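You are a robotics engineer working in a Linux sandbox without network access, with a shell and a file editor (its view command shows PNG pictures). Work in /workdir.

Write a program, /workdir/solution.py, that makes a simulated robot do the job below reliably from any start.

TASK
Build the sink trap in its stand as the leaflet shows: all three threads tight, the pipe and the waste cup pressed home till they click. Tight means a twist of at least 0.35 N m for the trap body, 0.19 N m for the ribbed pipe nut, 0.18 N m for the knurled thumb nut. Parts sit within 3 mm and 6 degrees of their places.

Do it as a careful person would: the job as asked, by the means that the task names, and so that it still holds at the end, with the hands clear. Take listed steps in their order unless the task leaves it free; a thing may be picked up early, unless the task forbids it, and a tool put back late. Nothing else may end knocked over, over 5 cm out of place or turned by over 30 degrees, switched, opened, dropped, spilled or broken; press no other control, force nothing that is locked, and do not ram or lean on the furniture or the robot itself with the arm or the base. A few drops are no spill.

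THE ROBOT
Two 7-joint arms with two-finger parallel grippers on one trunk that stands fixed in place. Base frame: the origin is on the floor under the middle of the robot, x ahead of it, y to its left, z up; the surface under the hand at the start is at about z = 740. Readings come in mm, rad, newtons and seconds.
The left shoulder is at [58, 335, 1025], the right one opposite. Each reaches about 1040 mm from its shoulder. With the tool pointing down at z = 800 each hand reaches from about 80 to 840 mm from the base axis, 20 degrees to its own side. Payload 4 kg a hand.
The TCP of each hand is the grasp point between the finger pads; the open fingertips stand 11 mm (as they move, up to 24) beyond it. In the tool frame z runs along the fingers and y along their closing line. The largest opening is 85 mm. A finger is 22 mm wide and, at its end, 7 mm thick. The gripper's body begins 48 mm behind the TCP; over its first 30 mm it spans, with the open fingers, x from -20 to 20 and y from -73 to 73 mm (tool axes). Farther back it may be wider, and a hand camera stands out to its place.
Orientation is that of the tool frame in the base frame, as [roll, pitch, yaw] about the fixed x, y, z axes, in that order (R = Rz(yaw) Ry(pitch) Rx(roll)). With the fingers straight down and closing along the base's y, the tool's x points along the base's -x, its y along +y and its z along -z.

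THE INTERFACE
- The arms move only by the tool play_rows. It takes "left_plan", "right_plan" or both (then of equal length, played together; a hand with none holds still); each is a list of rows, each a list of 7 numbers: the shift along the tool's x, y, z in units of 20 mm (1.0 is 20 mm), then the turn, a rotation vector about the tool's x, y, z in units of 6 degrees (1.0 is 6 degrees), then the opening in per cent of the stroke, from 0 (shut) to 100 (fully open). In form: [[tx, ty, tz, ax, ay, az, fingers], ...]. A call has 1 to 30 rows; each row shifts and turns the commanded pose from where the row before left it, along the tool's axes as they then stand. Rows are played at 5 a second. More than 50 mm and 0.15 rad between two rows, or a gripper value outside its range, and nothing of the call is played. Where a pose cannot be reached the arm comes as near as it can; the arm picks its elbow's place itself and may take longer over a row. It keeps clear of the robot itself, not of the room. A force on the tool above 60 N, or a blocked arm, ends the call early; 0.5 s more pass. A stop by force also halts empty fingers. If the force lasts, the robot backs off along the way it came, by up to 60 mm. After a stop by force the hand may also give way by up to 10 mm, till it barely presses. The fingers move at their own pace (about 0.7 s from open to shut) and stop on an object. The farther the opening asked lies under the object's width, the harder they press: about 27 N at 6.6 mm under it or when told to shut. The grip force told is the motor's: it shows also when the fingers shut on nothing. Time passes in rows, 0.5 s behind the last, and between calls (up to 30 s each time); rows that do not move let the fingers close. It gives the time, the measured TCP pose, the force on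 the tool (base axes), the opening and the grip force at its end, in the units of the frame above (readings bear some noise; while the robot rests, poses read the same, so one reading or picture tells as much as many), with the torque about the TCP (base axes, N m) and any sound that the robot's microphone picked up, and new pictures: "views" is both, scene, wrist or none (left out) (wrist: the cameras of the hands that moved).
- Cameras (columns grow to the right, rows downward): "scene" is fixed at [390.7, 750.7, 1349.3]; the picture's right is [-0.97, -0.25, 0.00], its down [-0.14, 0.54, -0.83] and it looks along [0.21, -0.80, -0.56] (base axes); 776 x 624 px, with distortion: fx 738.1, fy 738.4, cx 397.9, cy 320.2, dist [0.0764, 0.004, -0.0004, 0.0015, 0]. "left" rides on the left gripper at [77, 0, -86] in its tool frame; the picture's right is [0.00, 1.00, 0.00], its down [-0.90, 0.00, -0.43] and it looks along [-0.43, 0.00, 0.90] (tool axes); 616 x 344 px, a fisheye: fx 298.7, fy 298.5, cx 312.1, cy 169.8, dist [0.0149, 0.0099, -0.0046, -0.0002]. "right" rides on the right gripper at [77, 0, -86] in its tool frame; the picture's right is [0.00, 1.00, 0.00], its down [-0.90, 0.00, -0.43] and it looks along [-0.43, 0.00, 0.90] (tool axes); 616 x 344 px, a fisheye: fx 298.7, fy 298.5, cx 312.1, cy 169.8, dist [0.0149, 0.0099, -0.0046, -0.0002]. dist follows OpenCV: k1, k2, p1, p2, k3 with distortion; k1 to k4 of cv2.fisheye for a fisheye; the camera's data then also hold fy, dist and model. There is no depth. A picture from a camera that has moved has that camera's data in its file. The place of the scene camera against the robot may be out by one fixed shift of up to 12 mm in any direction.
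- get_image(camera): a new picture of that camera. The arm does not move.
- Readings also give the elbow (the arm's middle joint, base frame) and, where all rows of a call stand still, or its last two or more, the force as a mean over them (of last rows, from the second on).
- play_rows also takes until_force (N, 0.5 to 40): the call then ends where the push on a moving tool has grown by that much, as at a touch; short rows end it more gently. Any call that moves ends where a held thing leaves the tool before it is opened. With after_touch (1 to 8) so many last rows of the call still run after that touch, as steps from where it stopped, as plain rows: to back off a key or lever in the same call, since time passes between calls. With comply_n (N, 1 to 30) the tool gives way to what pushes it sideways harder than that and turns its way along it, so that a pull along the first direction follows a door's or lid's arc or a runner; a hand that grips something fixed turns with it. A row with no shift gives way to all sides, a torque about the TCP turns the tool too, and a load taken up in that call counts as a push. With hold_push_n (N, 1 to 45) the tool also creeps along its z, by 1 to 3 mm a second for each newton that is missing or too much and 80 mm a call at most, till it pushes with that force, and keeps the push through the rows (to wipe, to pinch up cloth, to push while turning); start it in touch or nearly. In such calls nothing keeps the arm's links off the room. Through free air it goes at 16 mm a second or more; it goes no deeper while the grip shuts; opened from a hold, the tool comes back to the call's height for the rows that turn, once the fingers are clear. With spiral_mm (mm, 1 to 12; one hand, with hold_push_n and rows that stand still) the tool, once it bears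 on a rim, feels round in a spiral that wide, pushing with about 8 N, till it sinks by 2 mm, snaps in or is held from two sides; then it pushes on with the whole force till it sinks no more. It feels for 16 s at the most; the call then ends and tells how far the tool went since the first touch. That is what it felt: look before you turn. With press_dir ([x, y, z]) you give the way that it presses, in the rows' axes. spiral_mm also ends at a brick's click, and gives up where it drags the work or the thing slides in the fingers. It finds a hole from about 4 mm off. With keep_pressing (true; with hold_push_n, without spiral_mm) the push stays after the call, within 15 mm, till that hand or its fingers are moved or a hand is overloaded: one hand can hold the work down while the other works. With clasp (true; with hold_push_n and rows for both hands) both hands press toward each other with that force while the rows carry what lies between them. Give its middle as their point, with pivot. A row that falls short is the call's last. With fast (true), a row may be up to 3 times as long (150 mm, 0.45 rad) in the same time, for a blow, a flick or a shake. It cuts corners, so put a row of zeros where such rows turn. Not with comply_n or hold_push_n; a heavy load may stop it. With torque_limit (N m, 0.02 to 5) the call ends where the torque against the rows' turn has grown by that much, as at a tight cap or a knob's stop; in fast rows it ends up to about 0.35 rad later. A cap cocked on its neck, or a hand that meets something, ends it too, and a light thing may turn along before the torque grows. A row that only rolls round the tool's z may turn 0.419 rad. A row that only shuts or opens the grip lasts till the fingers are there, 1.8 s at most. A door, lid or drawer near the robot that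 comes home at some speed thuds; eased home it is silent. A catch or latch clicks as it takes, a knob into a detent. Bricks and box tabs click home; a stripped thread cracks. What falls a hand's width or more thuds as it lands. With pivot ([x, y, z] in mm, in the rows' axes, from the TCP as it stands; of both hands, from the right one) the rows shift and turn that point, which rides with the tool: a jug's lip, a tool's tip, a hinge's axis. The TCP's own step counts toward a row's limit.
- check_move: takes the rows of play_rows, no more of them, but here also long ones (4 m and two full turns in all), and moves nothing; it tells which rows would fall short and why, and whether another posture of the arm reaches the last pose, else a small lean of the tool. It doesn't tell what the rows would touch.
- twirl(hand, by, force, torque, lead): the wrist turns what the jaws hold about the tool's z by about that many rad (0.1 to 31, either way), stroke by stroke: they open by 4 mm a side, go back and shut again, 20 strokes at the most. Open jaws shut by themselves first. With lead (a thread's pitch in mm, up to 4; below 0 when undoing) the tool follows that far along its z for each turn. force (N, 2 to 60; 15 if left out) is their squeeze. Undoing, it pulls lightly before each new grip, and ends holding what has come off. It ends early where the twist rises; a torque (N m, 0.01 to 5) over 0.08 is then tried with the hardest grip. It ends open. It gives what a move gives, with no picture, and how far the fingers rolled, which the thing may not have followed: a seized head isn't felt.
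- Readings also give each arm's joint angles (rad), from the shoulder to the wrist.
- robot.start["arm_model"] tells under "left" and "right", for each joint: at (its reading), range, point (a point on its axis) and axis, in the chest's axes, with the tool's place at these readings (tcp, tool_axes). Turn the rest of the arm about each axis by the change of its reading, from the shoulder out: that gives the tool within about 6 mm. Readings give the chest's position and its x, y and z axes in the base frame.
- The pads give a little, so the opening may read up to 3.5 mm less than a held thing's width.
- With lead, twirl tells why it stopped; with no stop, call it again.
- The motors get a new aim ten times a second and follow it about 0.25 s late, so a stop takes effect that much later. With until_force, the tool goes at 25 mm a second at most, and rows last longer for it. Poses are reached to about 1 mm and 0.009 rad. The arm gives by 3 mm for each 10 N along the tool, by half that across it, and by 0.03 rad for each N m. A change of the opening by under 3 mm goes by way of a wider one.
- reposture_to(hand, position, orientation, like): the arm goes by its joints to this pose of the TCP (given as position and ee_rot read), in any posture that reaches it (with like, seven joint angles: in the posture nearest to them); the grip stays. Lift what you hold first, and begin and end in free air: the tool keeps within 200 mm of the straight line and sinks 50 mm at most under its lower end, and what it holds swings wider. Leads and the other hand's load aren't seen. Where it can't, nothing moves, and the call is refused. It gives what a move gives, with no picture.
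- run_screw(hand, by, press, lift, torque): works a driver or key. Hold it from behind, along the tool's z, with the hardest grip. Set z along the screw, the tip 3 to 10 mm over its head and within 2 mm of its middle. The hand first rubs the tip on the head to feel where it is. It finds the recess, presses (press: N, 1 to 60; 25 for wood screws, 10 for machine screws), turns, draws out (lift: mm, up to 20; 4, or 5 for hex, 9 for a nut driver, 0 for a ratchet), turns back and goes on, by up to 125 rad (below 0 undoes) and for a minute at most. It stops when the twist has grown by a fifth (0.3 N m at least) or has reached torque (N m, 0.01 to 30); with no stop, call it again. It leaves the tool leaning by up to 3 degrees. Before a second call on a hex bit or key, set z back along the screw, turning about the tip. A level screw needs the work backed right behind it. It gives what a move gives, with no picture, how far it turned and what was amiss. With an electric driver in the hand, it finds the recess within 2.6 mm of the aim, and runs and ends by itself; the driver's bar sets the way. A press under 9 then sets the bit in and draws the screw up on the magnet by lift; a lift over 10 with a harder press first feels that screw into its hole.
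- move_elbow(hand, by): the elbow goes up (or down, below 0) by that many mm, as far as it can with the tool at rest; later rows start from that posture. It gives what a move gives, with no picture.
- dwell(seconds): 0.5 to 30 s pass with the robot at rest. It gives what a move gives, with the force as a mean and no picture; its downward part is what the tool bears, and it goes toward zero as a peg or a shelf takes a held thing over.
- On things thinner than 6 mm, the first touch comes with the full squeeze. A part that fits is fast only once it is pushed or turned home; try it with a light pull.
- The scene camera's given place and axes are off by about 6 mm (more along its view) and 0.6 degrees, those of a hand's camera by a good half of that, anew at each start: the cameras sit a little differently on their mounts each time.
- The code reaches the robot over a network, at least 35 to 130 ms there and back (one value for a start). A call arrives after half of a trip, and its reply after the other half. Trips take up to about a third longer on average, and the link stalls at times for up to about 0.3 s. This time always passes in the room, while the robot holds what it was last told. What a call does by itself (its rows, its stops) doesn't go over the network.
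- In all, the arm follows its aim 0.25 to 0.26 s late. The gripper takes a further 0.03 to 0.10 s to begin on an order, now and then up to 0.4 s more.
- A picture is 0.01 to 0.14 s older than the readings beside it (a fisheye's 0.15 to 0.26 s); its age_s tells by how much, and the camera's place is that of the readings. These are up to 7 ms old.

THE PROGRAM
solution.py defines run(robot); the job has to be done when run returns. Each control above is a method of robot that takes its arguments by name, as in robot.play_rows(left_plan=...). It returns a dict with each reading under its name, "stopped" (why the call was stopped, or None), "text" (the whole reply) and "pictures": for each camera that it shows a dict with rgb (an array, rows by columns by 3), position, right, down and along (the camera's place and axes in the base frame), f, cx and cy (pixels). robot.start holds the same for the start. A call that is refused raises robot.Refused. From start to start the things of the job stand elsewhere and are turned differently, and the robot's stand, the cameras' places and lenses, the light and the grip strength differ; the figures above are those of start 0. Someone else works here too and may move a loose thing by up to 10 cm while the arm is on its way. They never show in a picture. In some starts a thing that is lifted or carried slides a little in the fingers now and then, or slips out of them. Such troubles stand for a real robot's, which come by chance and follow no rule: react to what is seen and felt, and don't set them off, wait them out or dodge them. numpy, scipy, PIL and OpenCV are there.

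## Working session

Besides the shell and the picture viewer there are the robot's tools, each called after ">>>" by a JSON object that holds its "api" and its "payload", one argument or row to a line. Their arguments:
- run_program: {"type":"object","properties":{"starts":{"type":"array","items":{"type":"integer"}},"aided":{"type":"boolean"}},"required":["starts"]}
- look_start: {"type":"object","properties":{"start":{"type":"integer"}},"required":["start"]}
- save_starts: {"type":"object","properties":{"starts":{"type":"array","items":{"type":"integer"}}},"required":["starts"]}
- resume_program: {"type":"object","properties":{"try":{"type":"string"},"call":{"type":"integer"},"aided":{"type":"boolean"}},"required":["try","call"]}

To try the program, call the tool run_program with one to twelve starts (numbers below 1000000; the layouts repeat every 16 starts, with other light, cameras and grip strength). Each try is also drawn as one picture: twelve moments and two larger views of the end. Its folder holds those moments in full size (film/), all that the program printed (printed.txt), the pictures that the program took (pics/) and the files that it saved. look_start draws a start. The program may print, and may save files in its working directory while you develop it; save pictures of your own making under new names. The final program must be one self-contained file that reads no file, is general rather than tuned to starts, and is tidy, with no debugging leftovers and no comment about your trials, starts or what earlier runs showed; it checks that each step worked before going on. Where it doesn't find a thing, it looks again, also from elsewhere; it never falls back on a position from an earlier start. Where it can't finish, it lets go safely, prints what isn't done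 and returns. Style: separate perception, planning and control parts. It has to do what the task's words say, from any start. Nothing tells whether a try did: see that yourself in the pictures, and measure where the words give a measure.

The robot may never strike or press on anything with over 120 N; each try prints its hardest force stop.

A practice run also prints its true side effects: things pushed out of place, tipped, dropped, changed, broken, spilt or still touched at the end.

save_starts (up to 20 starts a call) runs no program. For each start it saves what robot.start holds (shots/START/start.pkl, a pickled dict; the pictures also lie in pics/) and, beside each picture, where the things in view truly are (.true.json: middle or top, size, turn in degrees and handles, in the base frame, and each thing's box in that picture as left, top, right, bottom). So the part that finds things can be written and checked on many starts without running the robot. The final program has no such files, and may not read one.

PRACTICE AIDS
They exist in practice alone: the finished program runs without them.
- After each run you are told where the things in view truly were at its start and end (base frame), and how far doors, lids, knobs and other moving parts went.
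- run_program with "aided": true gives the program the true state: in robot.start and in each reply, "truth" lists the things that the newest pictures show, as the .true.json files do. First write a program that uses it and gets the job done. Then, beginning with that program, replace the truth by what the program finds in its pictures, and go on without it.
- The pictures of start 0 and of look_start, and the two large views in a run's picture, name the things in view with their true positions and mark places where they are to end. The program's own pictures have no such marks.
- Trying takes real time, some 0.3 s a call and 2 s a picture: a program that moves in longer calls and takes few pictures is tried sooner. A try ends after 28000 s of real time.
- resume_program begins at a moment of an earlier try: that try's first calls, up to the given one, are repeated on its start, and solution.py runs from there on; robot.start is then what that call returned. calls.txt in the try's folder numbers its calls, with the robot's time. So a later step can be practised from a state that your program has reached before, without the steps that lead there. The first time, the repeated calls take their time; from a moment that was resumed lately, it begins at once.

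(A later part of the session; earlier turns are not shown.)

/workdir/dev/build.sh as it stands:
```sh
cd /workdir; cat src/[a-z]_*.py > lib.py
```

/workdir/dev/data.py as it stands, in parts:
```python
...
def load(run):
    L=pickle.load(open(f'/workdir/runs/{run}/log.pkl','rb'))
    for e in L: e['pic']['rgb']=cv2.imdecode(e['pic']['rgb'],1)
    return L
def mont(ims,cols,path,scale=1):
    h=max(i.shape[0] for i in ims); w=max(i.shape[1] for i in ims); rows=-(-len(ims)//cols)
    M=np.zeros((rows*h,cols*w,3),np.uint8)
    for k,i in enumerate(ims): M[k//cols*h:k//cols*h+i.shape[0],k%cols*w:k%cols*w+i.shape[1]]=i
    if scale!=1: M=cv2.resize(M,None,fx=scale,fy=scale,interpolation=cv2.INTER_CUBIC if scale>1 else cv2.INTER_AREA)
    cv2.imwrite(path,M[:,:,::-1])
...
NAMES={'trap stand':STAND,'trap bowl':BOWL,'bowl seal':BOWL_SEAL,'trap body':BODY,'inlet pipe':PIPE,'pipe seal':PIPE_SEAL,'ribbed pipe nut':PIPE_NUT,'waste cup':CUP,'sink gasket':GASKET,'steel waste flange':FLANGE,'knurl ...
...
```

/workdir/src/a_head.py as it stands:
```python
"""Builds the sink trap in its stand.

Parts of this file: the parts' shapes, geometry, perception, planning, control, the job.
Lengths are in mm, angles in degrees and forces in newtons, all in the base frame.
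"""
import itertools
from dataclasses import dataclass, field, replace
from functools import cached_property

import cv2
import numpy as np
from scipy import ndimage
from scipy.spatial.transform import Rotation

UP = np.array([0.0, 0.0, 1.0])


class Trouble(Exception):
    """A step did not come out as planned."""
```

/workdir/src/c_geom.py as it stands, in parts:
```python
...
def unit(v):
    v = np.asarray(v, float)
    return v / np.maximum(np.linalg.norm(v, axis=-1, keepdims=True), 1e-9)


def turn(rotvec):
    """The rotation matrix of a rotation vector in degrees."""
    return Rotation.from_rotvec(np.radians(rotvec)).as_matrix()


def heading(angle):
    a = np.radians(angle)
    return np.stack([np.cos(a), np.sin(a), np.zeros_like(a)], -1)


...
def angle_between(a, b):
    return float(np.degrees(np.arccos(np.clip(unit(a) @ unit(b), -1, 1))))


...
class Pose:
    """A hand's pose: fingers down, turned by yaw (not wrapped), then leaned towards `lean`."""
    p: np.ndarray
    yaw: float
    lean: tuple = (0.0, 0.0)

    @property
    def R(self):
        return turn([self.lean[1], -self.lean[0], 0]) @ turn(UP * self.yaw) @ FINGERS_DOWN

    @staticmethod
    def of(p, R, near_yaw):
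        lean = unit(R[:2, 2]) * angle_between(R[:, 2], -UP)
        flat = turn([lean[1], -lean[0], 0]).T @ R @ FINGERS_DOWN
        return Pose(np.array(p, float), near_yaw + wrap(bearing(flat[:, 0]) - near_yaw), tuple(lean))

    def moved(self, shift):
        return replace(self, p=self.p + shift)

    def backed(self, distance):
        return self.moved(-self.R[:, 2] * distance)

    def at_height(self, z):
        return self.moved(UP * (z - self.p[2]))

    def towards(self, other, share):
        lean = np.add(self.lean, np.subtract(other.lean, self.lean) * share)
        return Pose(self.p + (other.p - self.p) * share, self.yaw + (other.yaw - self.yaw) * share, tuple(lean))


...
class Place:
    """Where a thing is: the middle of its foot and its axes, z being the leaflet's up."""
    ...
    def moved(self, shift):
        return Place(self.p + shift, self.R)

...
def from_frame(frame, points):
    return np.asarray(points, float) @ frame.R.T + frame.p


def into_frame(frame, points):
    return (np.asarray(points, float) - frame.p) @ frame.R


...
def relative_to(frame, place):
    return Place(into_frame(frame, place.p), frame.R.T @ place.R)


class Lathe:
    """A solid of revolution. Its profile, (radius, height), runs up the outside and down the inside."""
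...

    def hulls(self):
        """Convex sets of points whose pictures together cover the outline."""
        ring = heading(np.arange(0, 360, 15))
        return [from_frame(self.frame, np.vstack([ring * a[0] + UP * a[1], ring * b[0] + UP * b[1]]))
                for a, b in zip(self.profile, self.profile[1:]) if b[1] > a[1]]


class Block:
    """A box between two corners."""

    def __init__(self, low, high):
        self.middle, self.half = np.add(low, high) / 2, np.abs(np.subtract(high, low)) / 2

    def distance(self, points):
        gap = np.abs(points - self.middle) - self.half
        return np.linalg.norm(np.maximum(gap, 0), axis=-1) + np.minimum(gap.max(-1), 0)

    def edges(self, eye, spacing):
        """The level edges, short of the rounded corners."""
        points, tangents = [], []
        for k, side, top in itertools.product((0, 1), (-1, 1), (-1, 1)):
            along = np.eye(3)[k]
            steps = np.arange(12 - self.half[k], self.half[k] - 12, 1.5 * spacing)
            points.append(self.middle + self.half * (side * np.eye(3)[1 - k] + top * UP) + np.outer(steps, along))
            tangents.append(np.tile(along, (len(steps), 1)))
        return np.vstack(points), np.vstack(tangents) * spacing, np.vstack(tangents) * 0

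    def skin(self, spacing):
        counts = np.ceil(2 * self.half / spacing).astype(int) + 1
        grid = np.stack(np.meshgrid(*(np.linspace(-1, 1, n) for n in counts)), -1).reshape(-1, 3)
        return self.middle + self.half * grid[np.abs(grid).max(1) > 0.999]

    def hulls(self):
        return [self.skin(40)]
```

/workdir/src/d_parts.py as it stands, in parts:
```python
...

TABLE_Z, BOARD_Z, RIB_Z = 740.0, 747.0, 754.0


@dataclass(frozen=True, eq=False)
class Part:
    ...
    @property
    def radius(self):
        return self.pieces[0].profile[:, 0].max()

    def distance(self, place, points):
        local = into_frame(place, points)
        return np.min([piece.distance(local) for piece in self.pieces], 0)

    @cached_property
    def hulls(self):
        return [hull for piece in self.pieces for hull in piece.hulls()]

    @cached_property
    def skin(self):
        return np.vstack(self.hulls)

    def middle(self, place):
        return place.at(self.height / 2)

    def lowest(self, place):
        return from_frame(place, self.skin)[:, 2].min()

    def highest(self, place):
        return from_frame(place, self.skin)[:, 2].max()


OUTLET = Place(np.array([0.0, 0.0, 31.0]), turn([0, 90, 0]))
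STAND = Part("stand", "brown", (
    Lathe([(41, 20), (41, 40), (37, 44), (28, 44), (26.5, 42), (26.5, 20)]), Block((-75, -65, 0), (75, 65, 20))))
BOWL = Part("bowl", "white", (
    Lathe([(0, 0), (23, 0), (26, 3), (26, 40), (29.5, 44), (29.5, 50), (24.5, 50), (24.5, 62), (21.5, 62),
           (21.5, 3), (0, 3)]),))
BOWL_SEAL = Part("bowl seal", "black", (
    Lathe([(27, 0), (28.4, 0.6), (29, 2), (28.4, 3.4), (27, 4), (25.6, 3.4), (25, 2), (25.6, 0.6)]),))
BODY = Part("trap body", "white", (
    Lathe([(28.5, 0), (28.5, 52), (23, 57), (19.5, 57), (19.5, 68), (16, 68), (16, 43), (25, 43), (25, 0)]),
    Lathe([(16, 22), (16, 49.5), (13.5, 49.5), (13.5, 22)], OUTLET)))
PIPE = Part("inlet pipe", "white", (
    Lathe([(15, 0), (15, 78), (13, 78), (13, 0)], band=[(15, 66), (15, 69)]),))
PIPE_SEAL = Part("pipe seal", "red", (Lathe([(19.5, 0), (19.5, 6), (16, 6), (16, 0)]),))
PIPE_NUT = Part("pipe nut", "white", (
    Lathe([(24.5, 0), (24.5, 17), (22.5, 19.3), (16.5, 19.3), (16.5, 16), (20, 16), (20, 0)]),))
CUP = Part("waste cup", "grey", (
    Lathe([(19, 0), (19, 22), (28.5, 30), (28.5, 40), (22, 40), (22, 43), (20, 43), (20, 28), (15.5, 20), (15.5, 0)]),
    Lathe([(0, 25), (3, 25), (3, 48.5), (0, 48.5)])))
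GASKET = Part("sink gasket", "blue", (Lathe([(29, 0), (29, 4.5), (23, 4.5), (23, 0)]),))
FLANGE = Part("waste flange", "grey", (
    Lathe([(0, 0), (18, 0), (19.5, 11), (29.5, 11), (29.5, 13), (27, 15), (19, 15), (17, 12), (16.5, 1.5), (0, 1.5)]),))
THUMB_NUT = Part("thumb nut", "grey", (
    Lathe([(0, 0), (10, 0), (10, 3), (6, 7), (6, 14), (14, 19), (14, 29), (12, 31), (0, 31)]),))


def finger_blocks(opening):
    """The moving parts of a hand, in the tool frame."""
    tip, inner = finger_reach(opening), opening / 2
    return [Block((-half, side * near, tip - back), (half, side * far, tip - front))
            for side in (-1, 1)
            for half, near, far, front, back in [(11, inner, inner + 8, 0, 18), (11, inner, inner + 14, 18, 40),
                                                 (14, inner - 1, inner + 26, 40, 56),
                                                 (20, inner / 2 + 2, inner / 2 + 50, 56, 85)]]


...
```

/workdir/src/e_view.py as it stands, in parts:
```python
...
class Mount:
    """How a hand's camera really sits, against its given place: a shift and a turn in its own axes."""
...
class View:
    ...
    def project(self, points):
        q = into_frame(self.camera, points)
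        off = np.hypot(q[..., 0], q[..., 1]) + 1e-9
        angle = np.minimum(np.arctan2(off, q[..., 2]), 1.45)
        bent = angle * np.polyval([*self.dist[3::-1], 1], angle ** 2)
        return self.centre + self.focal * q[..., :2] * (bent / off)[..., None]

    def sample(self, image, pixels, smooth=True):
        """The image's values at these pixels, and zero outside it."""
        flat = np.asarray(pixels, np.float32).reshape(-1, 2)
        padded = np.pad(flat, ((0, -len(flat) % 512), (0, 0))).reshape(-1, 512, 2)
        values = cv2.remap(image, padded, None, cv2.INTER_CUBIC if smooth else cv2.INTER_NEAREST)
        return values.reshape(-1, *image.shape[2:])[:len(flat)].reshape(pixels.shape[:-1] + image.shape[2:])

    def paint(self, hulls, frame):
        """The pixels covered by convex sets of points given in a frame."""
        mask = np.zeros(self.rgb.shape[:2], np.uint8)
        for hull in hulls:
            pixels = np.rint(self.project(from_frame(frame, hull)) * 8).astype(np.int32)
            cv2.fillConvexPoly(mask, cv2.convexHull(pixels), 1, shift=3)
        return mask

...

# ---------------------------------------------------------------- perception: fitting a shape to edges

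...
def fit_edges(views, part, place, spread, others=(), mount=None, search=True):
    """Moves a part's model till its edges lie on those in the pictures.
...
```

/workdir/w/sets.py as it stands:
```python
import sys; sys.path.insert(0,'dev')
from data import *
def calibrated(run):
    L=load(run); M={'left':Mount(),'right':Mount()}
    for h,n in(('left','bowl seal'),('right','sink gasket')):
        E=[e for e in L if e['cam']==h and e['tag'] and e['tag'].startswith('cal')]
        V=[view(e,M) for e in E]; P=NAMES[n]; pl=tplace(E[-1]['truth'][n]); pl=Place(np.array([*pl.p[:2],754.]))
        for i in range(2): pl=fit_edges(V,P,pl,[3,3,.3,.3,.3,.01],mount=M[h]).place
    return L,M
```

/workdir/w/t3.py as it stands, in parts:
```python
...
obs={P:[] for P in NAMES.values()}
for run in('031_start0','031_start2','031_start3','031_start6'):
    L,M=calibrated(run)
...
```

View /workdir/w/a.png

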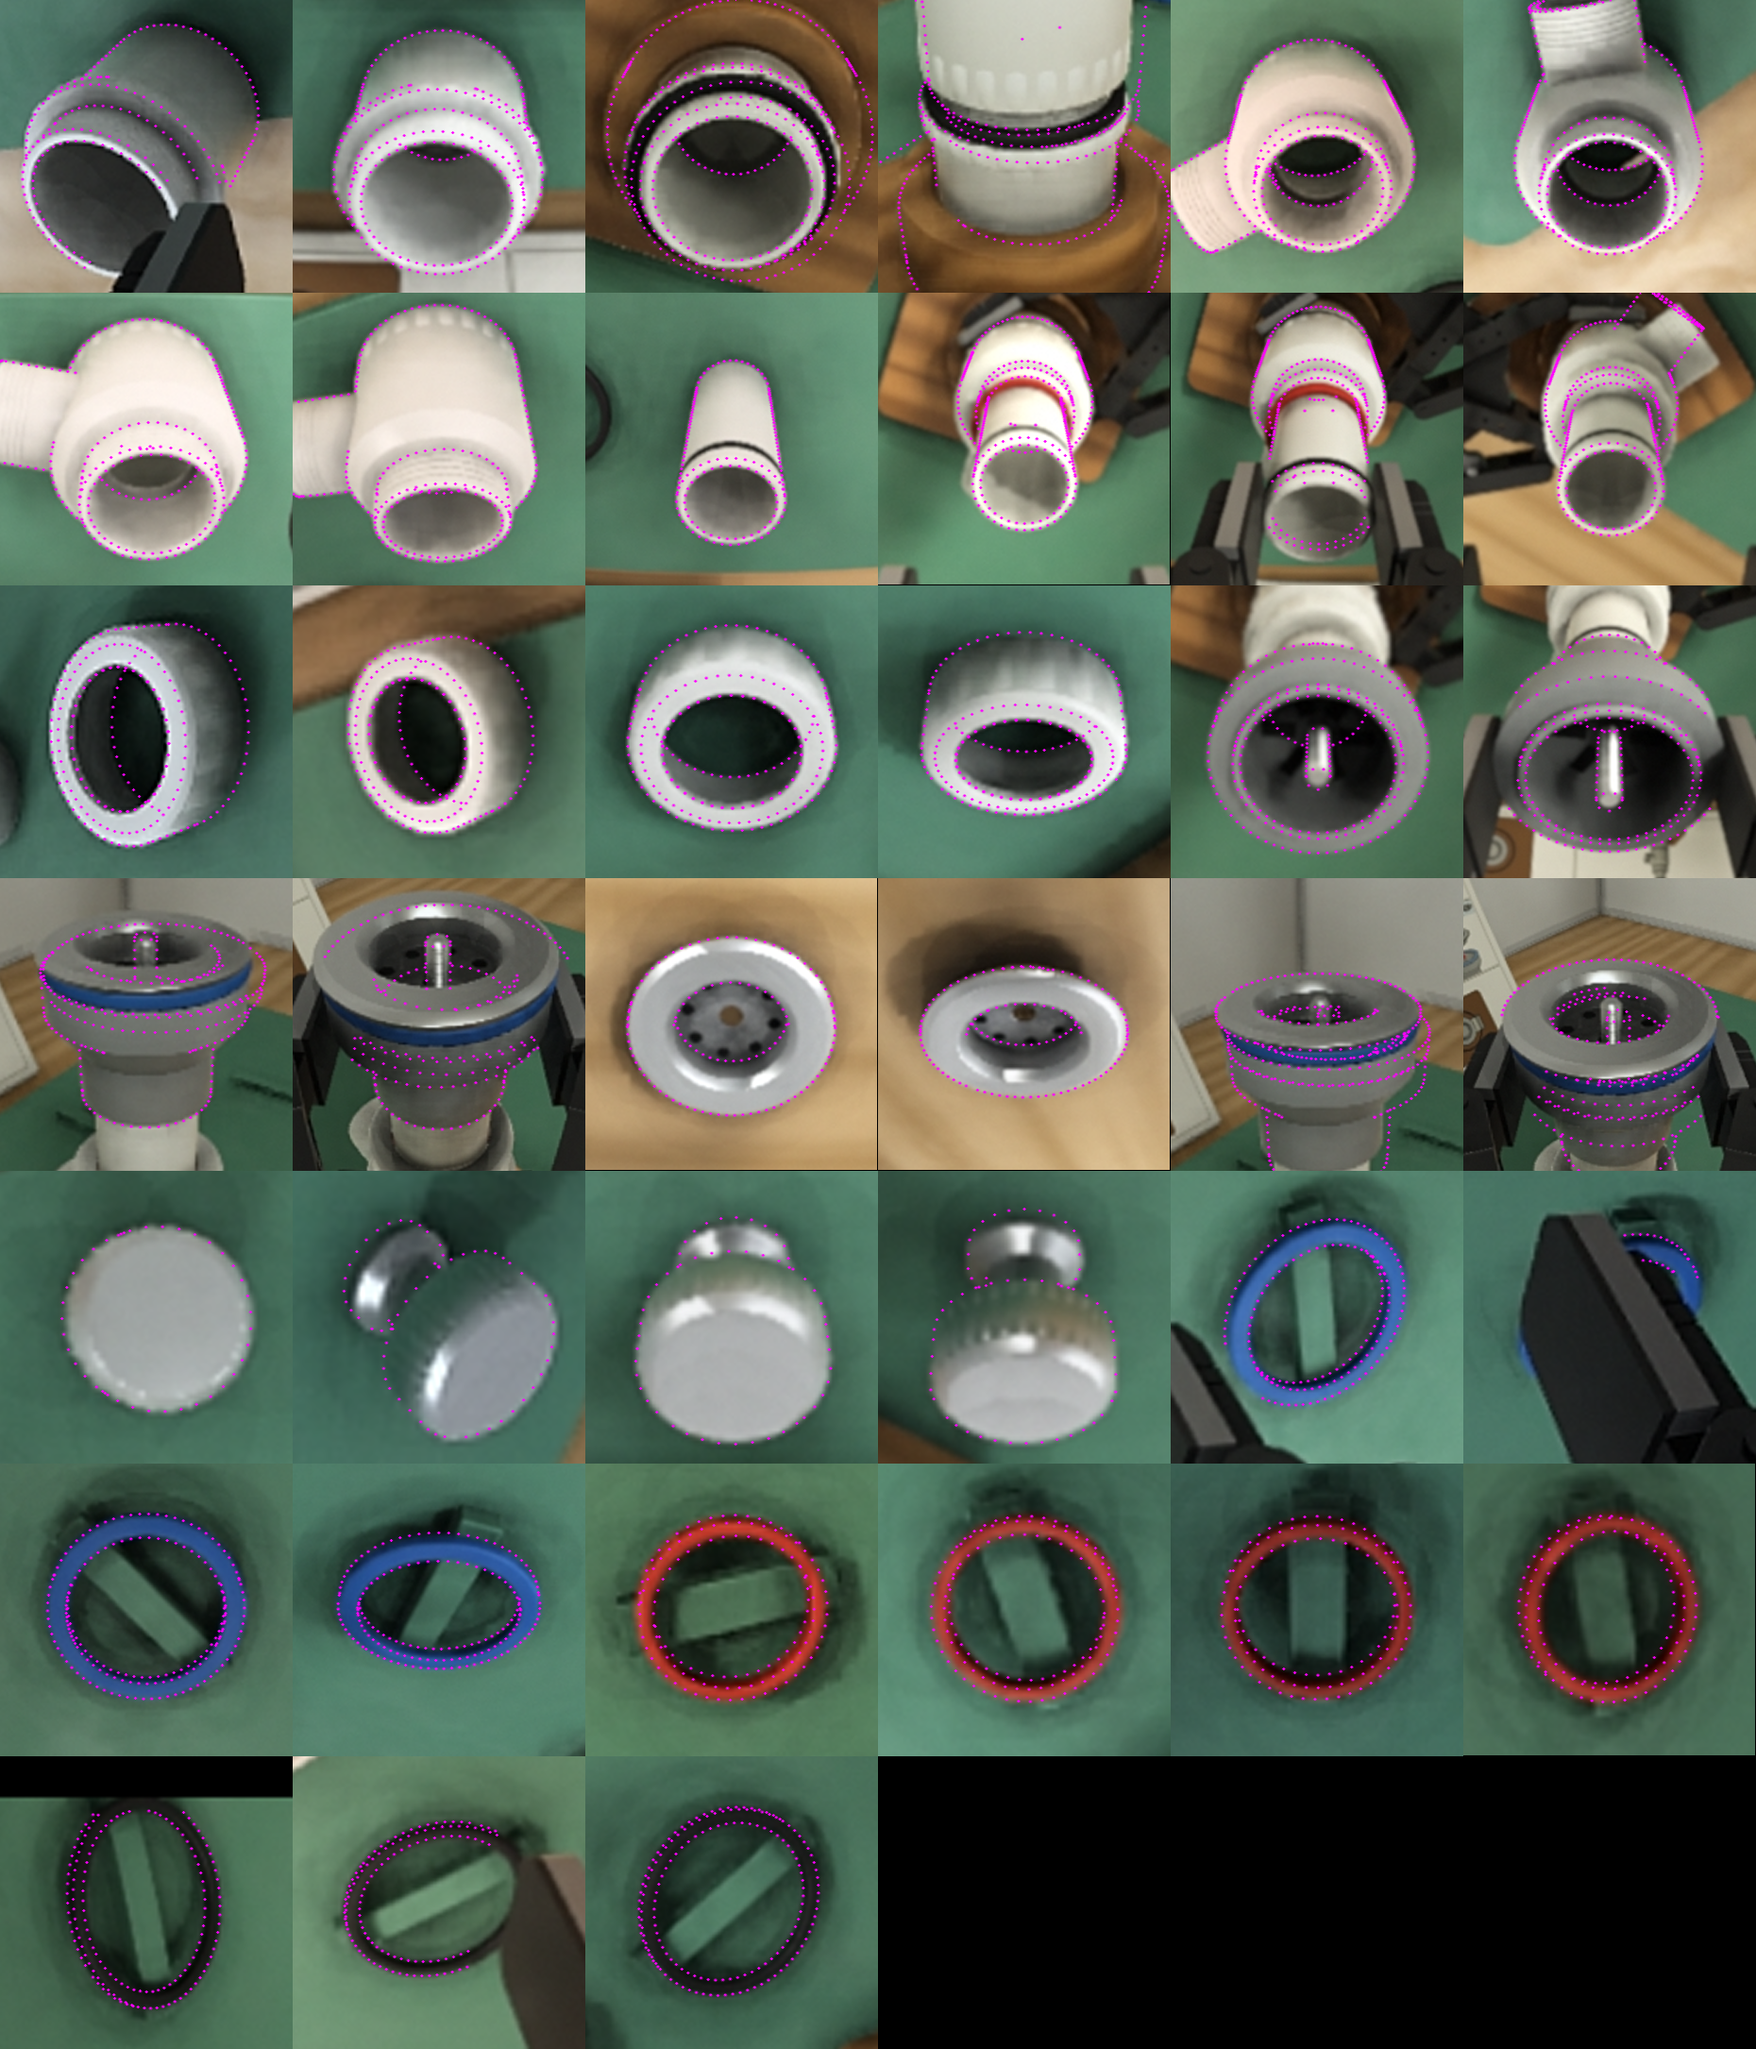

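```bash
cd /workdir; python - <<'E'
s=open('src/d_parts.py').read()
a=s.index("OUTLET = "); b=s.index("def finger_blocks")
s=s[:a]+'''OUTLET = Place(np.array([0.0, 0.0, 31.0]), turn([0, 90, 0]))
STAND = Part("stand", "brown", (
    Lathe([(41, 20), (41, 42.5), (39.5, 44), (28.5, 44), (27.5, 20)]), Block((-75, -65, 0), (75, 65, 20))))
BOWL = Part("bowl", "white", (
    Lathe([(0, 0), (24, 0), (27, 3), (27, 41), (29.7, 46), (29.7, 50), (23.7, 50), (23.7, 62), (20.4, 62),
           (20.4, 5), (0, 5)]),))
BOWL_SEAL = Part("bowl seal", "black", (
    Lathe([(27, 0), (28.3, 0.6), (28.9, 2), (28.3, 3.5), (26.8, 4), (25.1, 3.5), (24.5, 2), (25.1, 0.6)]),))
BODY = Part("trap body", "white", (
    Lathe([(28.6, 0), (28.6, 50.5), (24, 56.2), (19.2, 56.2), (19.2, 68), (16.6, 68), (16.6, 43), (25, 43), (25, 0)]),
    Lathe([(16, 22), (16, 49.5), (13.5, 49.5), (13.5, 22)], OUTLET)))
PIPE = Part("inlet pipe", "white", (
    Lathe([(15.5, 0), (15.5, 78), (13.3, 78), (13.3, 0)], band=[(15.8, 68), (15.8, 70.4)]),))
PIPE_SEAL = Part("pipe seal", "red", (Lathe([(19.4, 0), (19.4, 5), (18.6, 6), (16.5, 6), (16.5, 0)]),))
PIPE_NUT = Part("pipe nut", "white", (
    Lathe([(24.5, 0), (24.5, 17.8), (23.2, 19.3), (16.3, 19.3), (16.3, 17.5), (20.8, 17.5), (20.8, 0)]),))
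CUP = Part("waste cup", "grey", (
    Lathe([(19.4, 0), (19.4, 21.5), (28.6, 28.4), (28.6, 40.3), (21.8, 40.3), (21.8, 43), (19.9, 43), (19.9, 28),
           (15.7, 20), (15.7, 0)]),
    Lathe([(0, 25), (3, 25), (3, 47), (1.5, 48.5), (0, 48.5)])))
GASKET = Part("sink gasket", "blue", (
    Lathe([(28.7, 0), (28.7, 4), (28.2, 4.5), (23.6, 4.5), (23.2, 4), (23.2, 0)]),))
FLANGE = Part("waste flange", "grey", (
    Lathe([(0, 0), (17, 0), (19.3, 12), (29.6, 12), (29.6, 13.6), (27.7, 15), (18.5, 15), (16.8, 12.5), (16, 1.8),
           (0, 1.8)]),))
THUMB_NUT = Part("thumb nut", "grey", (
    Lathe([(0, 0), (9.6, 0), (9.6, 3.5), (6.2, 7), (6.2, 14), (14.3, 19.5), (14.3, 29.2), (13, 31), (0, 31)]),))


'''+s[b:]
open('src/d_parts.py','w').write(s)
E
sh dev/build.sh; cat > w/t4.py <<'E'
from sets import *
ims=[]
import glob
sets=[]
for run in('031_start0','031_start2','031_start3','031_start6'):
    L=load(run); M={'left':Mount(),'right':Mount()}
    sets+=[(run[-6:],e['tag'],e['cam'],e['pic']['rgb']) for e in L if e['tag'] in('survey0','survey2')]
for s in (1,4,5,7,8,9,10,12,13,14):
    for c in('left','right'): sets.append((s,'',c,cv2.imread(f'shots/{s}/pics/000_{c}.png')[:,:,::-1]))
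for run,tag,cam,rgb in sets:
    f=np.log(cv2.blur(rgb.astype(np.float32),(3,3))+8); a=f[...,0]-f[...,1]; b=f[...,2]-f[...,1]
    ok=rgb.max(-1)>50
    H=np.histogram2d(-b[ok],a[ok],bins=150,range=[[-.4,1.1],[-.8,.7]])[0]
    im=cv2.applyColorMap((np.log1p(H)/7*255).clip(0,255).astype(np.uint8),cv2.COLORMAP_JET)[:,:,::-1].copy(); im=cv2.resize(im,None,fx=1.4,fy=1.4)
    cv2.line(im,(112,0),(112,210),(255,255,255)); cv2.line(im,(0,56),(210,56),(255,255,255)); cv2.putText(im,f'{run} {tag[-1:]} {cam}',(2,200),0,.45,(255,255,255)); ims.append(im)
mont(ims,9,'w/a.png')
E
python w/t4.py
```

```text
(no output)
```

View /workdir/w/a.png

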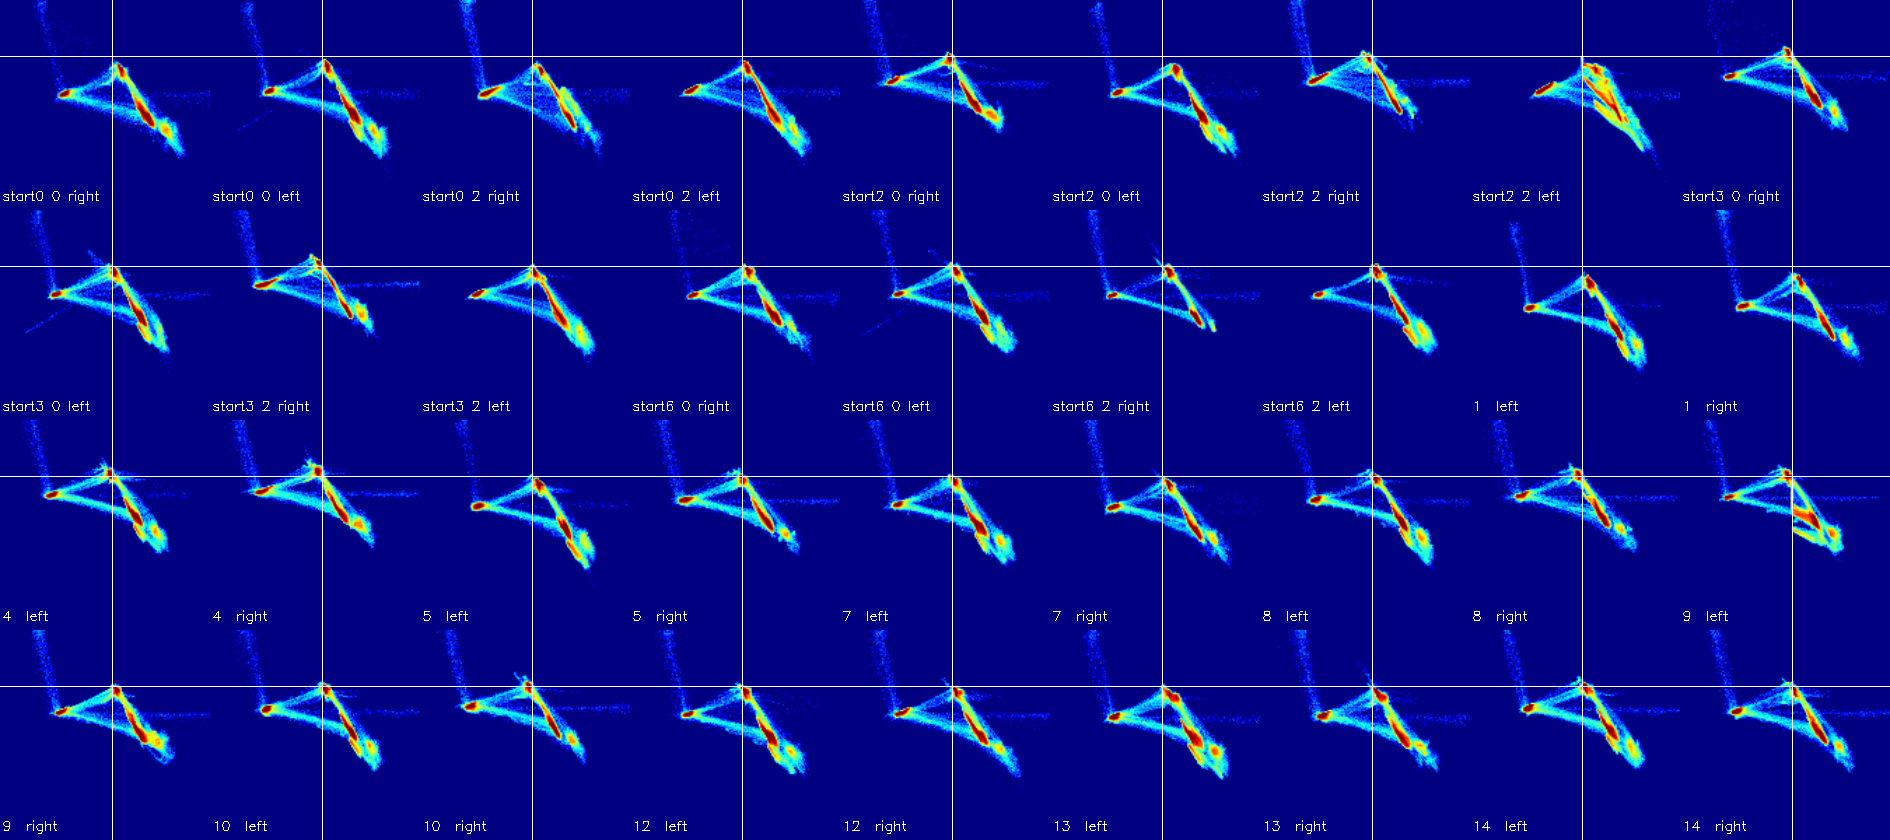

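```bash
cd /workdir; python - <<'E'
s=open('src/c_geom.py').read()
a=s.index("    def hulls(self):\n        \"\"\"Convex"); b=s.index("class Block")
s=s[:a]+'''    def circle(self, radius, height):
        return from_frame(self.frame, heading(np.arange(0, 360, 15)) * radius + UP * height)

    @cached_property
    def hulls(self):
        """Convex sets of points whose pictures together cover the outline."""
        return [np.vstack([self.circle(*a), self.circle(*b)])
                for a, b in zip(self.profile, self.profile[1:]) if b[1] > a[1]]

    @cached_property
    def bore(self):
        """The two ends of the hole that goes right through, if there is one."""
        top = self.profile[self.profile[:, 1] == self.profile[:, 1].max()][-1]
        return [self.circle(*top), self.circle(*self.profile[-1])] if self.profile[:, 0].min() > 0 else []


'''+s[b:]
s=s.replace('''    def hulls(self):
        return [self.skin(40)]''','''    @cached_property
    def hulls(self):
        return [self.skin(40)]''').replace('''    """A box between two corners."""
''','''    """A box between two corners."""
    bore = ()
''')
open('src/c_geom.py','w').write(s)
s=open('src/d_parts.py').read()
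s=s.replace('''    @cached_property
    def hulls(self):
        return [hull for piece in self.pieces for hull in piece.hulls()]

    @cached_property
    def skin(self):
        return np.vstack(self.hulls)
''','''    @property
    def round(self):
        return self not in (STAND, BODY)

    @property
    def is_seal(self):
        return self.height < 8

    @cached_property
    def skin(self):
        return np.unique(np.vstack([hull for piece in self.pieces for hull in piece.hulls]).round(3), axis=0)

    @cached_property
    def span(self):
        """How far it reaches from its middle."""
        return np.linalg.norm(self.skin - UP * self.height / 2, axis=1).max()
''')
s=s.replace('''TABLE_Z, BOARD_Z, RIB_Z = 740.0, 747.0, 754.0


''','')
s=s.replace('''

def finger_blocks''','''PARTS = (STAND, BOWL, BOWL_SEAL, BODY, PIPE, PIPE_SEAL, PIPE_NUT, CUP, GASKET, FLANGE, THUMB_NUT)


def finger_blocks''')
s+='''

class Room:
    """The table with its drying board, and the leaflet and the walls, placed by the board's middle."""
    TABLE_Z, BOARD_Z, RIB_Z = 740.0, 747.0, 754.0
    BOARD = np.array([155.0, 410.0])
    TABLE = np.array([[-415.0, -595.0], [385.0, 560.0]])
    RIBS = {BOWL_SEAL: (50, 160), PIPE_SEAL: (90, -150), GASKET: (-5, -270)}
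    LEAFLET = Block((0, -215, -200), (305, 215, 0))

    def __init__(self, middle):
        self.middle = np.array(middle, float)
        self.leaflet = Place(np.array([*self.middle + (183, 0), self.TABLE_Z]), turn([0, -60, 0]))

    def ground(self, points):
        """The height of what things stand on."""
        flat = points[..., :2] - self.middle
        height = np.where((np.abs(flat) < self.BOARD).all(-1), self.BOARD_Z, self.TABLE_Z)
        for seal, rib in self.RIBS.items():
            height = np.where((np.abs(flat - rib) < (seal.radius + 5, 6)).all(-1), self.RIB_Z, height)
        return height

    def on_table(self, points, border=0):
        flat = points[..., :2] - self.middle
        return ((flat > self.TABLE[0] + border) & (flat < self.TABLE[1] - border)).all(-1)

    def rest(self, part, R, middle):
        """The part, turned by R, lowered to the ground with its middle over a point."""
        place = Place(np.array([*middle[:2], 0.0]) - R[:, 2] * part.height / 2, R)
        skin = from_frame(place, part.skin)
        return place.moved(UP * (self.ground(skin) - skin[:, 2]).max())

    def distance(self, points):
        """How far points are from the leaflet and the walls."""
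        flat = points[..., :2] - self.middle
        walls = np.minimum(flat[..., 1] - self.TABLE[0, 1], self.TABLE[1, 0] - flat[..., 0])
        return np.minimum(walls, self.LEAFLET.distance(into_frame(self.leaflet, points)))
'''
open('src/d_parts.py','w').write(s)
s=open('src/e_view.py').read()
a=s.index("    def paint("); b=s.index("# ---------------------------------------------------------------- perception: fitting")
s=s[:a]+'''    @cached_property
    def rays(self):
        """Each pixel's line of sight in the camera's axes."""
        flat = (np.indices(self.size).T - self.centre) / self.focal
        bent = np.linalg.norm(flat, axis=-1, keepdims=True)
        table = np.linspace(0, 1.45, 200)
        angle = np.interp(bent, table * np.polyval([*self.dist[3::-1], 1], table ** 2), table)
        return np.dstack([unit(flat) * np.sin(angle), np.cos(angle)]).astype(np.float32)

    def on_plane(self, frame):
        """Where each pixel's line of sight meets the frame's x-y plane, in that frame."""
        camera = relative_to(frame, self.camera)
        rays = self.rays @ camera.R.T.astype(np.float32)
        return camera.p + rays * (camera.p[2] / np.maximum(-rays[..., 2:], 1e-3))

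    def paint(self, hulls, frame):
        """The pixels covered by convex sets of points given in a frame."""
        mask = np.zeros(self.rgb.shape[:2], np.uint8)
        pixels = np.rint(self.project(from_frame(frame, np.vstack(hulls))) * 8).astype(np.int32)
        for corners in np.split(pixels, np.cumsum([len(hull) for hull in hulls])[:-1]):
            cv2.fillConvexPoly(mask, cv2.convexHull(corners), 1, shift=3)
        return mask

    def outline(self, part, place):
        """The pixels that a part covers."""
        mask = np.zeros(self.rgb.shape[:2], np.uint8)
        for piece in part.pieces:
            solid = self.paint(piece.hulls, place)
            if piece.bore:
                solid[self.paint(piece.bore[:1], place) & self.paint(piece.bore[1:], place) > 0] = 0
            mask |= solid
        return mask

    @cached_property
    def usable(self):
        """1 where neither the hand's own fingers nor the lens's dark corners are in the way."""
        hidden = self.paint([block.skin(15) for block in finger_blocks(self.opening)], self.tool)
        rows, columns = np.indices(hidden.shape)
        hidden[np.hypot(columns - self.size[0] / 2, rows - self.size[1] / 2) > 0.53 * self.size[0]] = 1
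        hidden[[0, -1]] = hidden[:, [0, -1]] = 1
        return 1 - cv2.dilate(hidden, np.ones((5, 5), np.uint8))

    @cached_property
    def colours(self):
        """For each colour, how much each pixel looks like it, from -1 to 1; the board sets the white balance."""
        light = np.log(cv2.GaussianBlur(self.rgb, (0, 0), 0.7) + 8)
        red, blue, bright = light[..., 0] - light[..., 1], light[..., 2] - light[..., 1], light[..., 1]
        board = (red < -0.24) & (blue < -0.04) & (blue > -0.42) & (bright > 4)
        if board.sum() > 1500:
            red = red - np.clip(np.median(red[board]) + 0.39, -0.1, 0.1)
            blue = blue - np.clip(np.median(blue[board]) + 0.17, -0.15, 0.1)
        bright = bright - (np.median(bright[board]) if board.sum() > 1500 else np.median(bright) - 0.2)
        green, wood = -0.92 * red - 0.4 * blue, 0.55 * red - 0.83 * blue
        pale = np.minimum.reduce([ramp(green, 0.27, 0.13), ramp(wood, 0.24, 0.12), ramp(blue, 0.25, 0.15),
                                  ramp(red, 0.4, 0.3)])
        lit = np.clip((bright + 1.2) / 0.5, 0, 1)
        return {
            "green": np.minimum(ramp(green, 0.15, 0.3), ramp(blue, 0.1, 0)),
            "pale": pale * lit,
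            "white": np.minimum(pale, 0.3 + 0.7 * ramp(bright, -0.6, 0.3)) * lit,
            "grey": np.minimum(pale, 0.6 + 0.4 * ramp(bright, 0.6, 0.2)) * lit,
            "black": np.minimum(ramp(bright, -0.35, -0.75), ramp(green, 0.32, 0.2)),
            "red": np.minimum(ramp(red, 0.15, 0.5), ramp(blue + 0.3 * red, -0.25, -0.05)),
            "blue": ramp(blue, 0.05, 0.3),
            "brown": np.minimum(ramp(wood, 0.36, 0.52), ramp(red, 0.1, 0.25)),
        }


def ramp(values, low, high):
    """-1 at `low` and 1 at `high`."""
    return np.clip((values - low) / (high - low), 0, 1) * 2 - 1


'''+s[b:]
open('src/e_view.py','w').write(s)
E
cat > src/f_find.py <<'E'


# ---------------------------------------------------------------- perception: finding things on the table

def table_grid(low, high, step, z):
    xs, ys = (np.arange(a, b, step) for a, b in zip(low, high))
    return np.stack(np.broadcast_arrays(xs[:, None], ys, z), -1).astype(float)


def find_room(views):
    """Places the room by the green board."""
    grid = table_grid((250, -750), (1050, 750), 2.5, Room.BOARD_Z)
    green = sum(view.sample(view.colours["green"] * view.usable, view.project(grid)) for view in views)
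    cover = cv2.boxFilter(np.clip(green, -1, 1), -1, tuple(int(n) for n in Room.BOARD[::-1] * 2 / 2.5),
                          borderType=cv2.BORDER_CONSTANT)
    if cover.max() < 0.3:
        raise Trouble("the drying board is not in sight")
    return Room(grid[np.unravel_index(cover.argmax(), cover.shape)][:2] - 1.25)


class Evidence:
    """What some views say about where each colour is, leaving out all that is known to be something else."""

    def __init__(self, views, room, known=()):
        self.views, self.room, self.open = views, room, []
        for view in views:
            sheet = np.abs(view.on_plane(room.leaflet)[..., :2] - room.LEAFLET.middle[:2])
            bare = room.on_table(view.on_plane(Place(UP * room.TABLE_Z)), 8)
            bare &= ~(sheet < room.LEAFLET.half[:2] + 6).all(-1)
            for part, place in known:
                bare &= view.outline(part, place) == 0
            self.open.append(bare)

    def maps(self, colour):
        return [np.where(bare, view.colours[colour], np.minimum(view.colours[colour], 0)) * view.usable
                for view, bare in zip(self.views, self.open)]

    def heat(self, colour, grid):
        """How well the views agree that something of this colour is just over the ground."""
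        ground, layers = self.room.ground(grid), []
        for rise in (3, 12, 24):
            points = np.dstack([grid[..., :2], ground + rise])
            seen = np.array([view.sample(image, view.project(points))
                             for view, image in zip(self.views, self.maps(colour))])
            layers.append(np.where(seen < 0, 2 * seen, seen).sum(0) / (np.abs(seen).sum(0) + 1))
        return cv2.GaussianBlur(np.max(layers, 0), (0, 0), 0.6)

    def match(self, part, turns, spot, radius):
        """For each way the part may be turned: the best place near the spot and the area (mm2) that it explains."""
        shifts = table_grid((-radius,) * 2, (radius + 1,) * 2, 2.0, 0).reshape(-1, 3)
        shifts = shifts[np.linalg.norm(shifts, axis=1) <= radius]
        maps, results = self.maps(part.colour), []
        for R in turns:
            place, total = self.room.rest(part, R, spot), np.zeros(len(shifts))
            for view, image in zip(self.views, maps):
                middle = part.middle(place)
                pixel = view.project(middle)
                if (pixel < -20).any() or (pixel > view.size + 20).any():
                    continue
                mask = view.outline(part, place)
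                x, y, w, h = cv2.boundingRect(mask)
                moves = view.project(middle + shifts) - pixel
                pad = int(np.abs(moves).max()) + 2
                if w and h:
                    window = cv2.warpAffine(image, np.float32([[1, 0, pad - x], [0, 1, pad - y]]),
                                            (w + 2 * pad, h + 2 * pad))
                    sums = cv2.matchTemplate(window, mask[y:y + h, x:x + w].astype(np.float32), cv2.TM_CCORR)
                    total += view.sample(sums, moves + pad) * pixel_size(view, middle) ** 2
            results.append((total.max(), self.room.rest(part, R, spot + shifts[total.argmax()])))
        return sorted(results, key=lambda result: -result[0])

    def cover(self, part, place):
        """The area that the part explains there, and what share of its outline that is."""
        area = whole = 0.0
        for view, image, bare in zip(self.views, self.maps(part.colour), self.open):
            mask = view.outline(part, place) > 0
            area += image[mask].sum() * pixel_size(view, place.p) ** 2
            whole += (view.usable * bare)[mask].sum() * pixel_size(view, place.p) ** 2
        return area, area / max(whole, 200)


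def pixel_size(view, point):
    return np.linalg.norm(point - view.camera.p) / view.focal[0]


def resting_turns(part):
    """The ways in which a part can lie on the table."""
    if part is STAND:
        return [turn(UP * yaw) for yaw in range(0, 180, 12)]
    if part.is_seal:
        return [np.eye(3)]
    rolls = [turn(UP * roll) for roll in (range(0, 360, 30) if part is BODY else [0])]
    turns = [turn([0, tilt, 0]) @ roll for tilt in (0, 180) for roll in rolls]
    tilt = {CUP: 72, FLANGE: 45, THUMB_NUT: 84}.get(part, 90)
    sides = [turn(UP * roll) for roll in ((75, 180, 285) if part is BODY else [0])]
    return turns + [turn(UP * yaw) @ turn([0, tilt, 0]) @ side for yaw in range(0, 360, 24) for side in sides]


@dataclass
class Sighting:
    place: Place
    area: float
    share: float
    edges: float

    @property
    def worth(self):
        return max(self.area, 0) * (0.25 + self.edges)


def settle(evidence, part, place, others=()):
    """Fits a part closely from a rough place."""
    tilt = 2 if part is STAND else 7
    fit = fit_edges(evidence.views, part, place, (2.5, 2.5, 2.5, tilt, tilt, 8), others)
    return Sighting(fit.place, *evidence.cover(part, fit.place), fit.edges)


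def best_sighting(evidence, part, matches, others=(), tries=3):
    """The best of the closely fitted matches, trying some that differ in how the part lies."""
    tried = []
    for area, place in matches:
        if len(tried) < tries and area > 0.6 * matches[0][0] and all(
                angle_between(place.axis, other.axis) > 40 for other in tried):
            tried.append(place)
    return max((settle(evidence, part, place, others) for place in tried or [matches[0][1]]),
               key=lambda sighting: sighting.worth)


def find_parts(evidence, parts, low, high):
    """Finds these parts within a patch of the table; those not seen are left out."""
    grid, found = table_grid(low, high, 4.0, 0), {}
    kinds = {part: "pale" if part.colour in ("white", "grey") else part.colour for part in parts}
    for kind in dict.fromkeys(kinds.values()):
        alike = [part for part in parts if kinds[part] == kind]
        heat, blobs = evidence.heat(kind, grid) * evidence.room.on_table(grid, 15), []
        while len(blobs) < len(alike) + 3 and heat.max() > (0.25 if kind == "pale" else 0.0):
            spot = grid[np.unravel_index(heat.argmax(), heat.shape)]
            matches = {part: evidence.match(part, resting_turns(part), spot, int(part.span)) for part in alike}
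            likeliest = max(alike, key=lambda part: matches[part][0][0])
            area, place = matches[likeliest][0]
            blobs.append({part: best_sighting(evidence, part, rough) for part, rough in matches.items()
                          if rough[0][0] > max(0.65 * area, 50)})
            skin = cv2.convexHull(from_frame(place, likeliest.skin)[:, :2].astype(np.float32))[:, 0]
            taken = cv2.fillConvexPoly(np.zeros(heat.shape, np.uint8), np.int32((skin - low) / 4)[:, ::-1], 1)
            heat[(cv2.dilate(taken, np.ones((7, 7))) > 0) | (np.linalg.norm(grid - spot, axis=-1) < 12)] = -1
        worth = np.array([[blob[part].worth if part in blob else 0 for blob in blobs] for part in alike])
        for i, k in zip(*linear_sum_assignment(np.sqrt(worth), maximize=True)):
            if worth[i, k] > 0:
                found[alike[i]] = blobs[k][alike[i]]
    return found
E
sed -i 's/^from scipy import ndimage/from scipy import ndimage\nfrom scipy.optimize import linear_sum_assignment/' src/a_head.py
cat > w/t5.py <<'E'
from sets import *
import time
ims=[]
for run in sys.argv[1:]:
    L=load(run); M={'left':Mount(),'right':Mount()}
    E=[e for e in L if e['tag'].startswith('survey')]; V=[view(e,M) for e in E]; T=E[-1]['truth']
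    t=time.process_time(); room=find_room(V); print(run,room.middle,T['green drying board']['centre'])
    ev=Evidence(V,room); F=find_parts(ev,PARTS,room.middle+(-400,-560),room.middle+(260,550)); print(time.process_time()-t)
    for n,P in NAMES.items():
        if P not in F: print('  MISSING',n); continue
        s=F[P]; c=P.middle(s.place)+(s.place.R[:,0]*10.5 if P is BODY else 0)
        print('  %-20s'%n,(c-T[n]['centre']).round(1),'tilt %.0f/%d yaw %.0f/%.0f area %.0f share %.2f edges %.2f'%(s.place.tilt,T[n]['tilt'],s.place.yaw,T[n]['yaw'],s.area,s.share,s.edges))
    for k in(0,3,4):
        v=V[k]; ims.append(v.rgb.astype(np.uint8)); ims.append(np.uint8(127+127*np.dstack([ev.maps('brown')[k],ev.maps('pale')[k],np.maximum.reduce([ev.maps(c)[k] for c in('red','blue','black')])])))
mont(ims[:12],4,'w/a.png',.75)
E
sh dev/build.sh; OMP_NUM_THREADS=1 python w/t5.py 031_start0 031_start2 031_start3 031_start6
```

```text
031_start0 [653.75 -43.75] [655.0, -40.0, 747.0]
37.491151664
  trap stand           [ 0.4 -2.1 -1.3] tilt 1/0 yaw 147/-33 area 62188 share 0.45 edges 0.57
  trap bowl            [ 3.2 -1.4  1. ] tilt 0/0 yaw 0/50 area 13277 share 0.51 edges 0.58
  bowl seal            [-133.2 -192.5   -6.7] tilt 13/0 yaw -0/-90 area 1677 share 0.36 edges 0.23
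  trap body            [ 4.7 -0.5 -0.5] tilt 1/0 yaw -34/-34 area 13373 share 0.57 edges 0.63
  inlet pipe           [ 2.1 -0.7 -1.3] tilt 89/90 yaw -174/-89 area 7241 share 0.60 edges 0.52
  pipe seal            [0.4 1.1 0.8] tilt 7/0 yaw 0/-90 area 1126 share 0.31 edges 0.57
  ribbed pipe nut      [0.  2.3 0.5] tilt 1/0 yaw 0/-82 area 3997 share 0.45 edges 0.66
  waste cup            [-0.7  1.  -2.7] tilt 17/16 yaw 0/94 area 9987 share 0.66 edges 0.61
  sink gasket          [0.6 2.5 1. ] tilt 4/0 yaw 0/-90 area 2546 share 0.47 edges 0.56
  steel waste flange   [-0.7 -1.2  0.1] tilt 2/0 yaw 0/76 area 10122 share 0.81 edges 0.74
  knurled thumb nut    [ 1.5 -2.5  1. ] tilt 4/0 yaw -0/110 area 4178 share 0.55 edges 0.59
031_start2 [656.25   8.75] [655.0, 10.0, 747.0]
34.2242191
  trap stand           [-0.2 -0.7 -3.3] tilt 1/3 yaw 69/70 area 34656 share 0.33 edges 0.47
  trap bowl            [ 2.3 -1.3 -0.6] tilt 12/12 yaw 0/117 area 12301 share 0.50 edges 0.50
  bowl seal            [-237.7 -364.8  -12.4] tilt 14/0 yaw -0/-90 area 923 share 0.25 edges 0.30
  trap body            [ 1.5  0.1 -0.4] tilt 1/0 yaw 179/179 area 20770 share 0.67 edges 0.53
  inlet pipe           [ 4.8 -2.2 -5. ] tilt 1/0 yaw -0/50 area 8654 share 0.61 edges 0.54
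  MISSING pipe seal
  ribbed pipe nut      [ 2.   0.3 -1.2] tilt 2/0 yaw -0/93 area 5366 share 0.43 edges 0.45
  waste cup            [ 5.3  2.  -7.1] tilt 10/0 yaw 0/-171 area 8171 share 0.61 edges 0.51
  sink gasket          [ 6.1 -0.4 -7.1] tilt 5/0 yaw 0/-90 area 1910 share 0.31 edges 0.52
  steel waste flange   [ 4.6 -0.4 -1.4] tilt 4/0 yaw -0/7 area 9568 share 0.79 edges 0.66
  knurled thumb nut    [ 3.  -0.  -1.1] tilt 2/0 yaw 0/53 area 2911 share 0.49 edges 0.58
031_start3 [656.25 -93.75] [655.0, -90.0, 747.0]
40.162987662999996
  trap stand           [ 2.  -2.8 -0. ] tilt 1/0 yaw 64/64 area 89928 share 0.63 edges 0.47
  trap bowl            [  6.1 221.9   3.5] tilt 7/0 yaw -0/-11 area 11773 share 0.49 edges 0.33
  bowl seal            [  28.4 -171.    -1.7] tilt 6/0 yaw -0/-90 area 1891 share 0.41 edges 0.29
  trap body            [341.7 -53.6 -16.7] tilt 106/0 yaw 149/-29 area 17409 share 0.86 edges 0.26
  inlet pipe           [233.7  17.7 -32.5] tilt 85/0 yaw 95/-46 area 14040 share 0.89 edges 0.34
  pipe seal            [ 1.7 -3.   0.4] tilt 5/0 yaw 0/-90 area 196 share 0.06 edges 0.53
  ribbed pipe nut      [-0.9 -4.9  5. ] tilt 1/0 yaw 0/80 area 4465 share 0.32 edges 0.50
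  waste cup            [-283.2  438.4    6.2] tilt 1/0 yaw -0/-132 area 9914 share 0.74 edges 0.42
  sink gasket          [ 0.9 -6.   4. ] tilt 1/0 yaw 0/-90 area 1861 share 0.38 edges 0.52
  steel waste flange   [-1.3 -6.1  0.2] tilt 7/0 yaw -0/153 area 12680 share 0.66 edges 0.54
  knurled thumb nut    [-87.9 581.1   1.2] tilt 6/0 yaw 0/36 area 4405 share 0.62 edges 0.34
031_start6 [653.75 -41.25] [655.0, -40.0, 747.0]
36.59942285300001
  trap stand           [ 2.   2.9 -4. ] tilt 1/0 yaw 131/-49 area 57346 share 0.67 edges 0.53
  trap bowl            [ 60.5 228.8  -6.8] tilt 6/0 yaw -0/-43 area 13792 share 0.68 edges 0.46
  bowl seal            [ 68.3 165.9  -9.5] tilt 12/0 yaw -0/-90 area 1225 share 0.43 edges 0.40
  trap body            [ 1.   0.7 -3.2] tilt 1/0 yaw -141/-141 area 15278 share 0.67 edges 0.62
  inlet pipe           [ 6.4 -0.5 -5.5] tilt 0/0 yaw -0/17 area 7126 share 0.81 edges 0.63
  pipe seal            [-1.3 -3.   0.5] tilt 4/0 yaw -0/-90 area 1366 share 0.50 edges 0.63
  ribbed pipe nut      [ 3.7  2.2 -3.9] tilt 0/0 yaw -0/134 area 4774 share 0.54 edges 0.67
  waste cup            [ 0.8  0.1 -6.7] tilt 2/0 yaw 0/76 area 6929 share 0.71 edges 0.62
  sink gasket          [-0.5 -1.7 -0.1] tilt 3/0 yaw 0/-90 area 3198 share 0.70 edges 0.66
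  steel waste flange   [ 1.5 -0.8 -2.7] tilt 3/0 yaw 0/-102 area 5089 share 0.81 edges 0.82
  knurled thumb nut    [ 2.7  0.6 -3.8] tilt 2/0 yaw -0/-114 area 1933 share 0.46 edges 0.55
```

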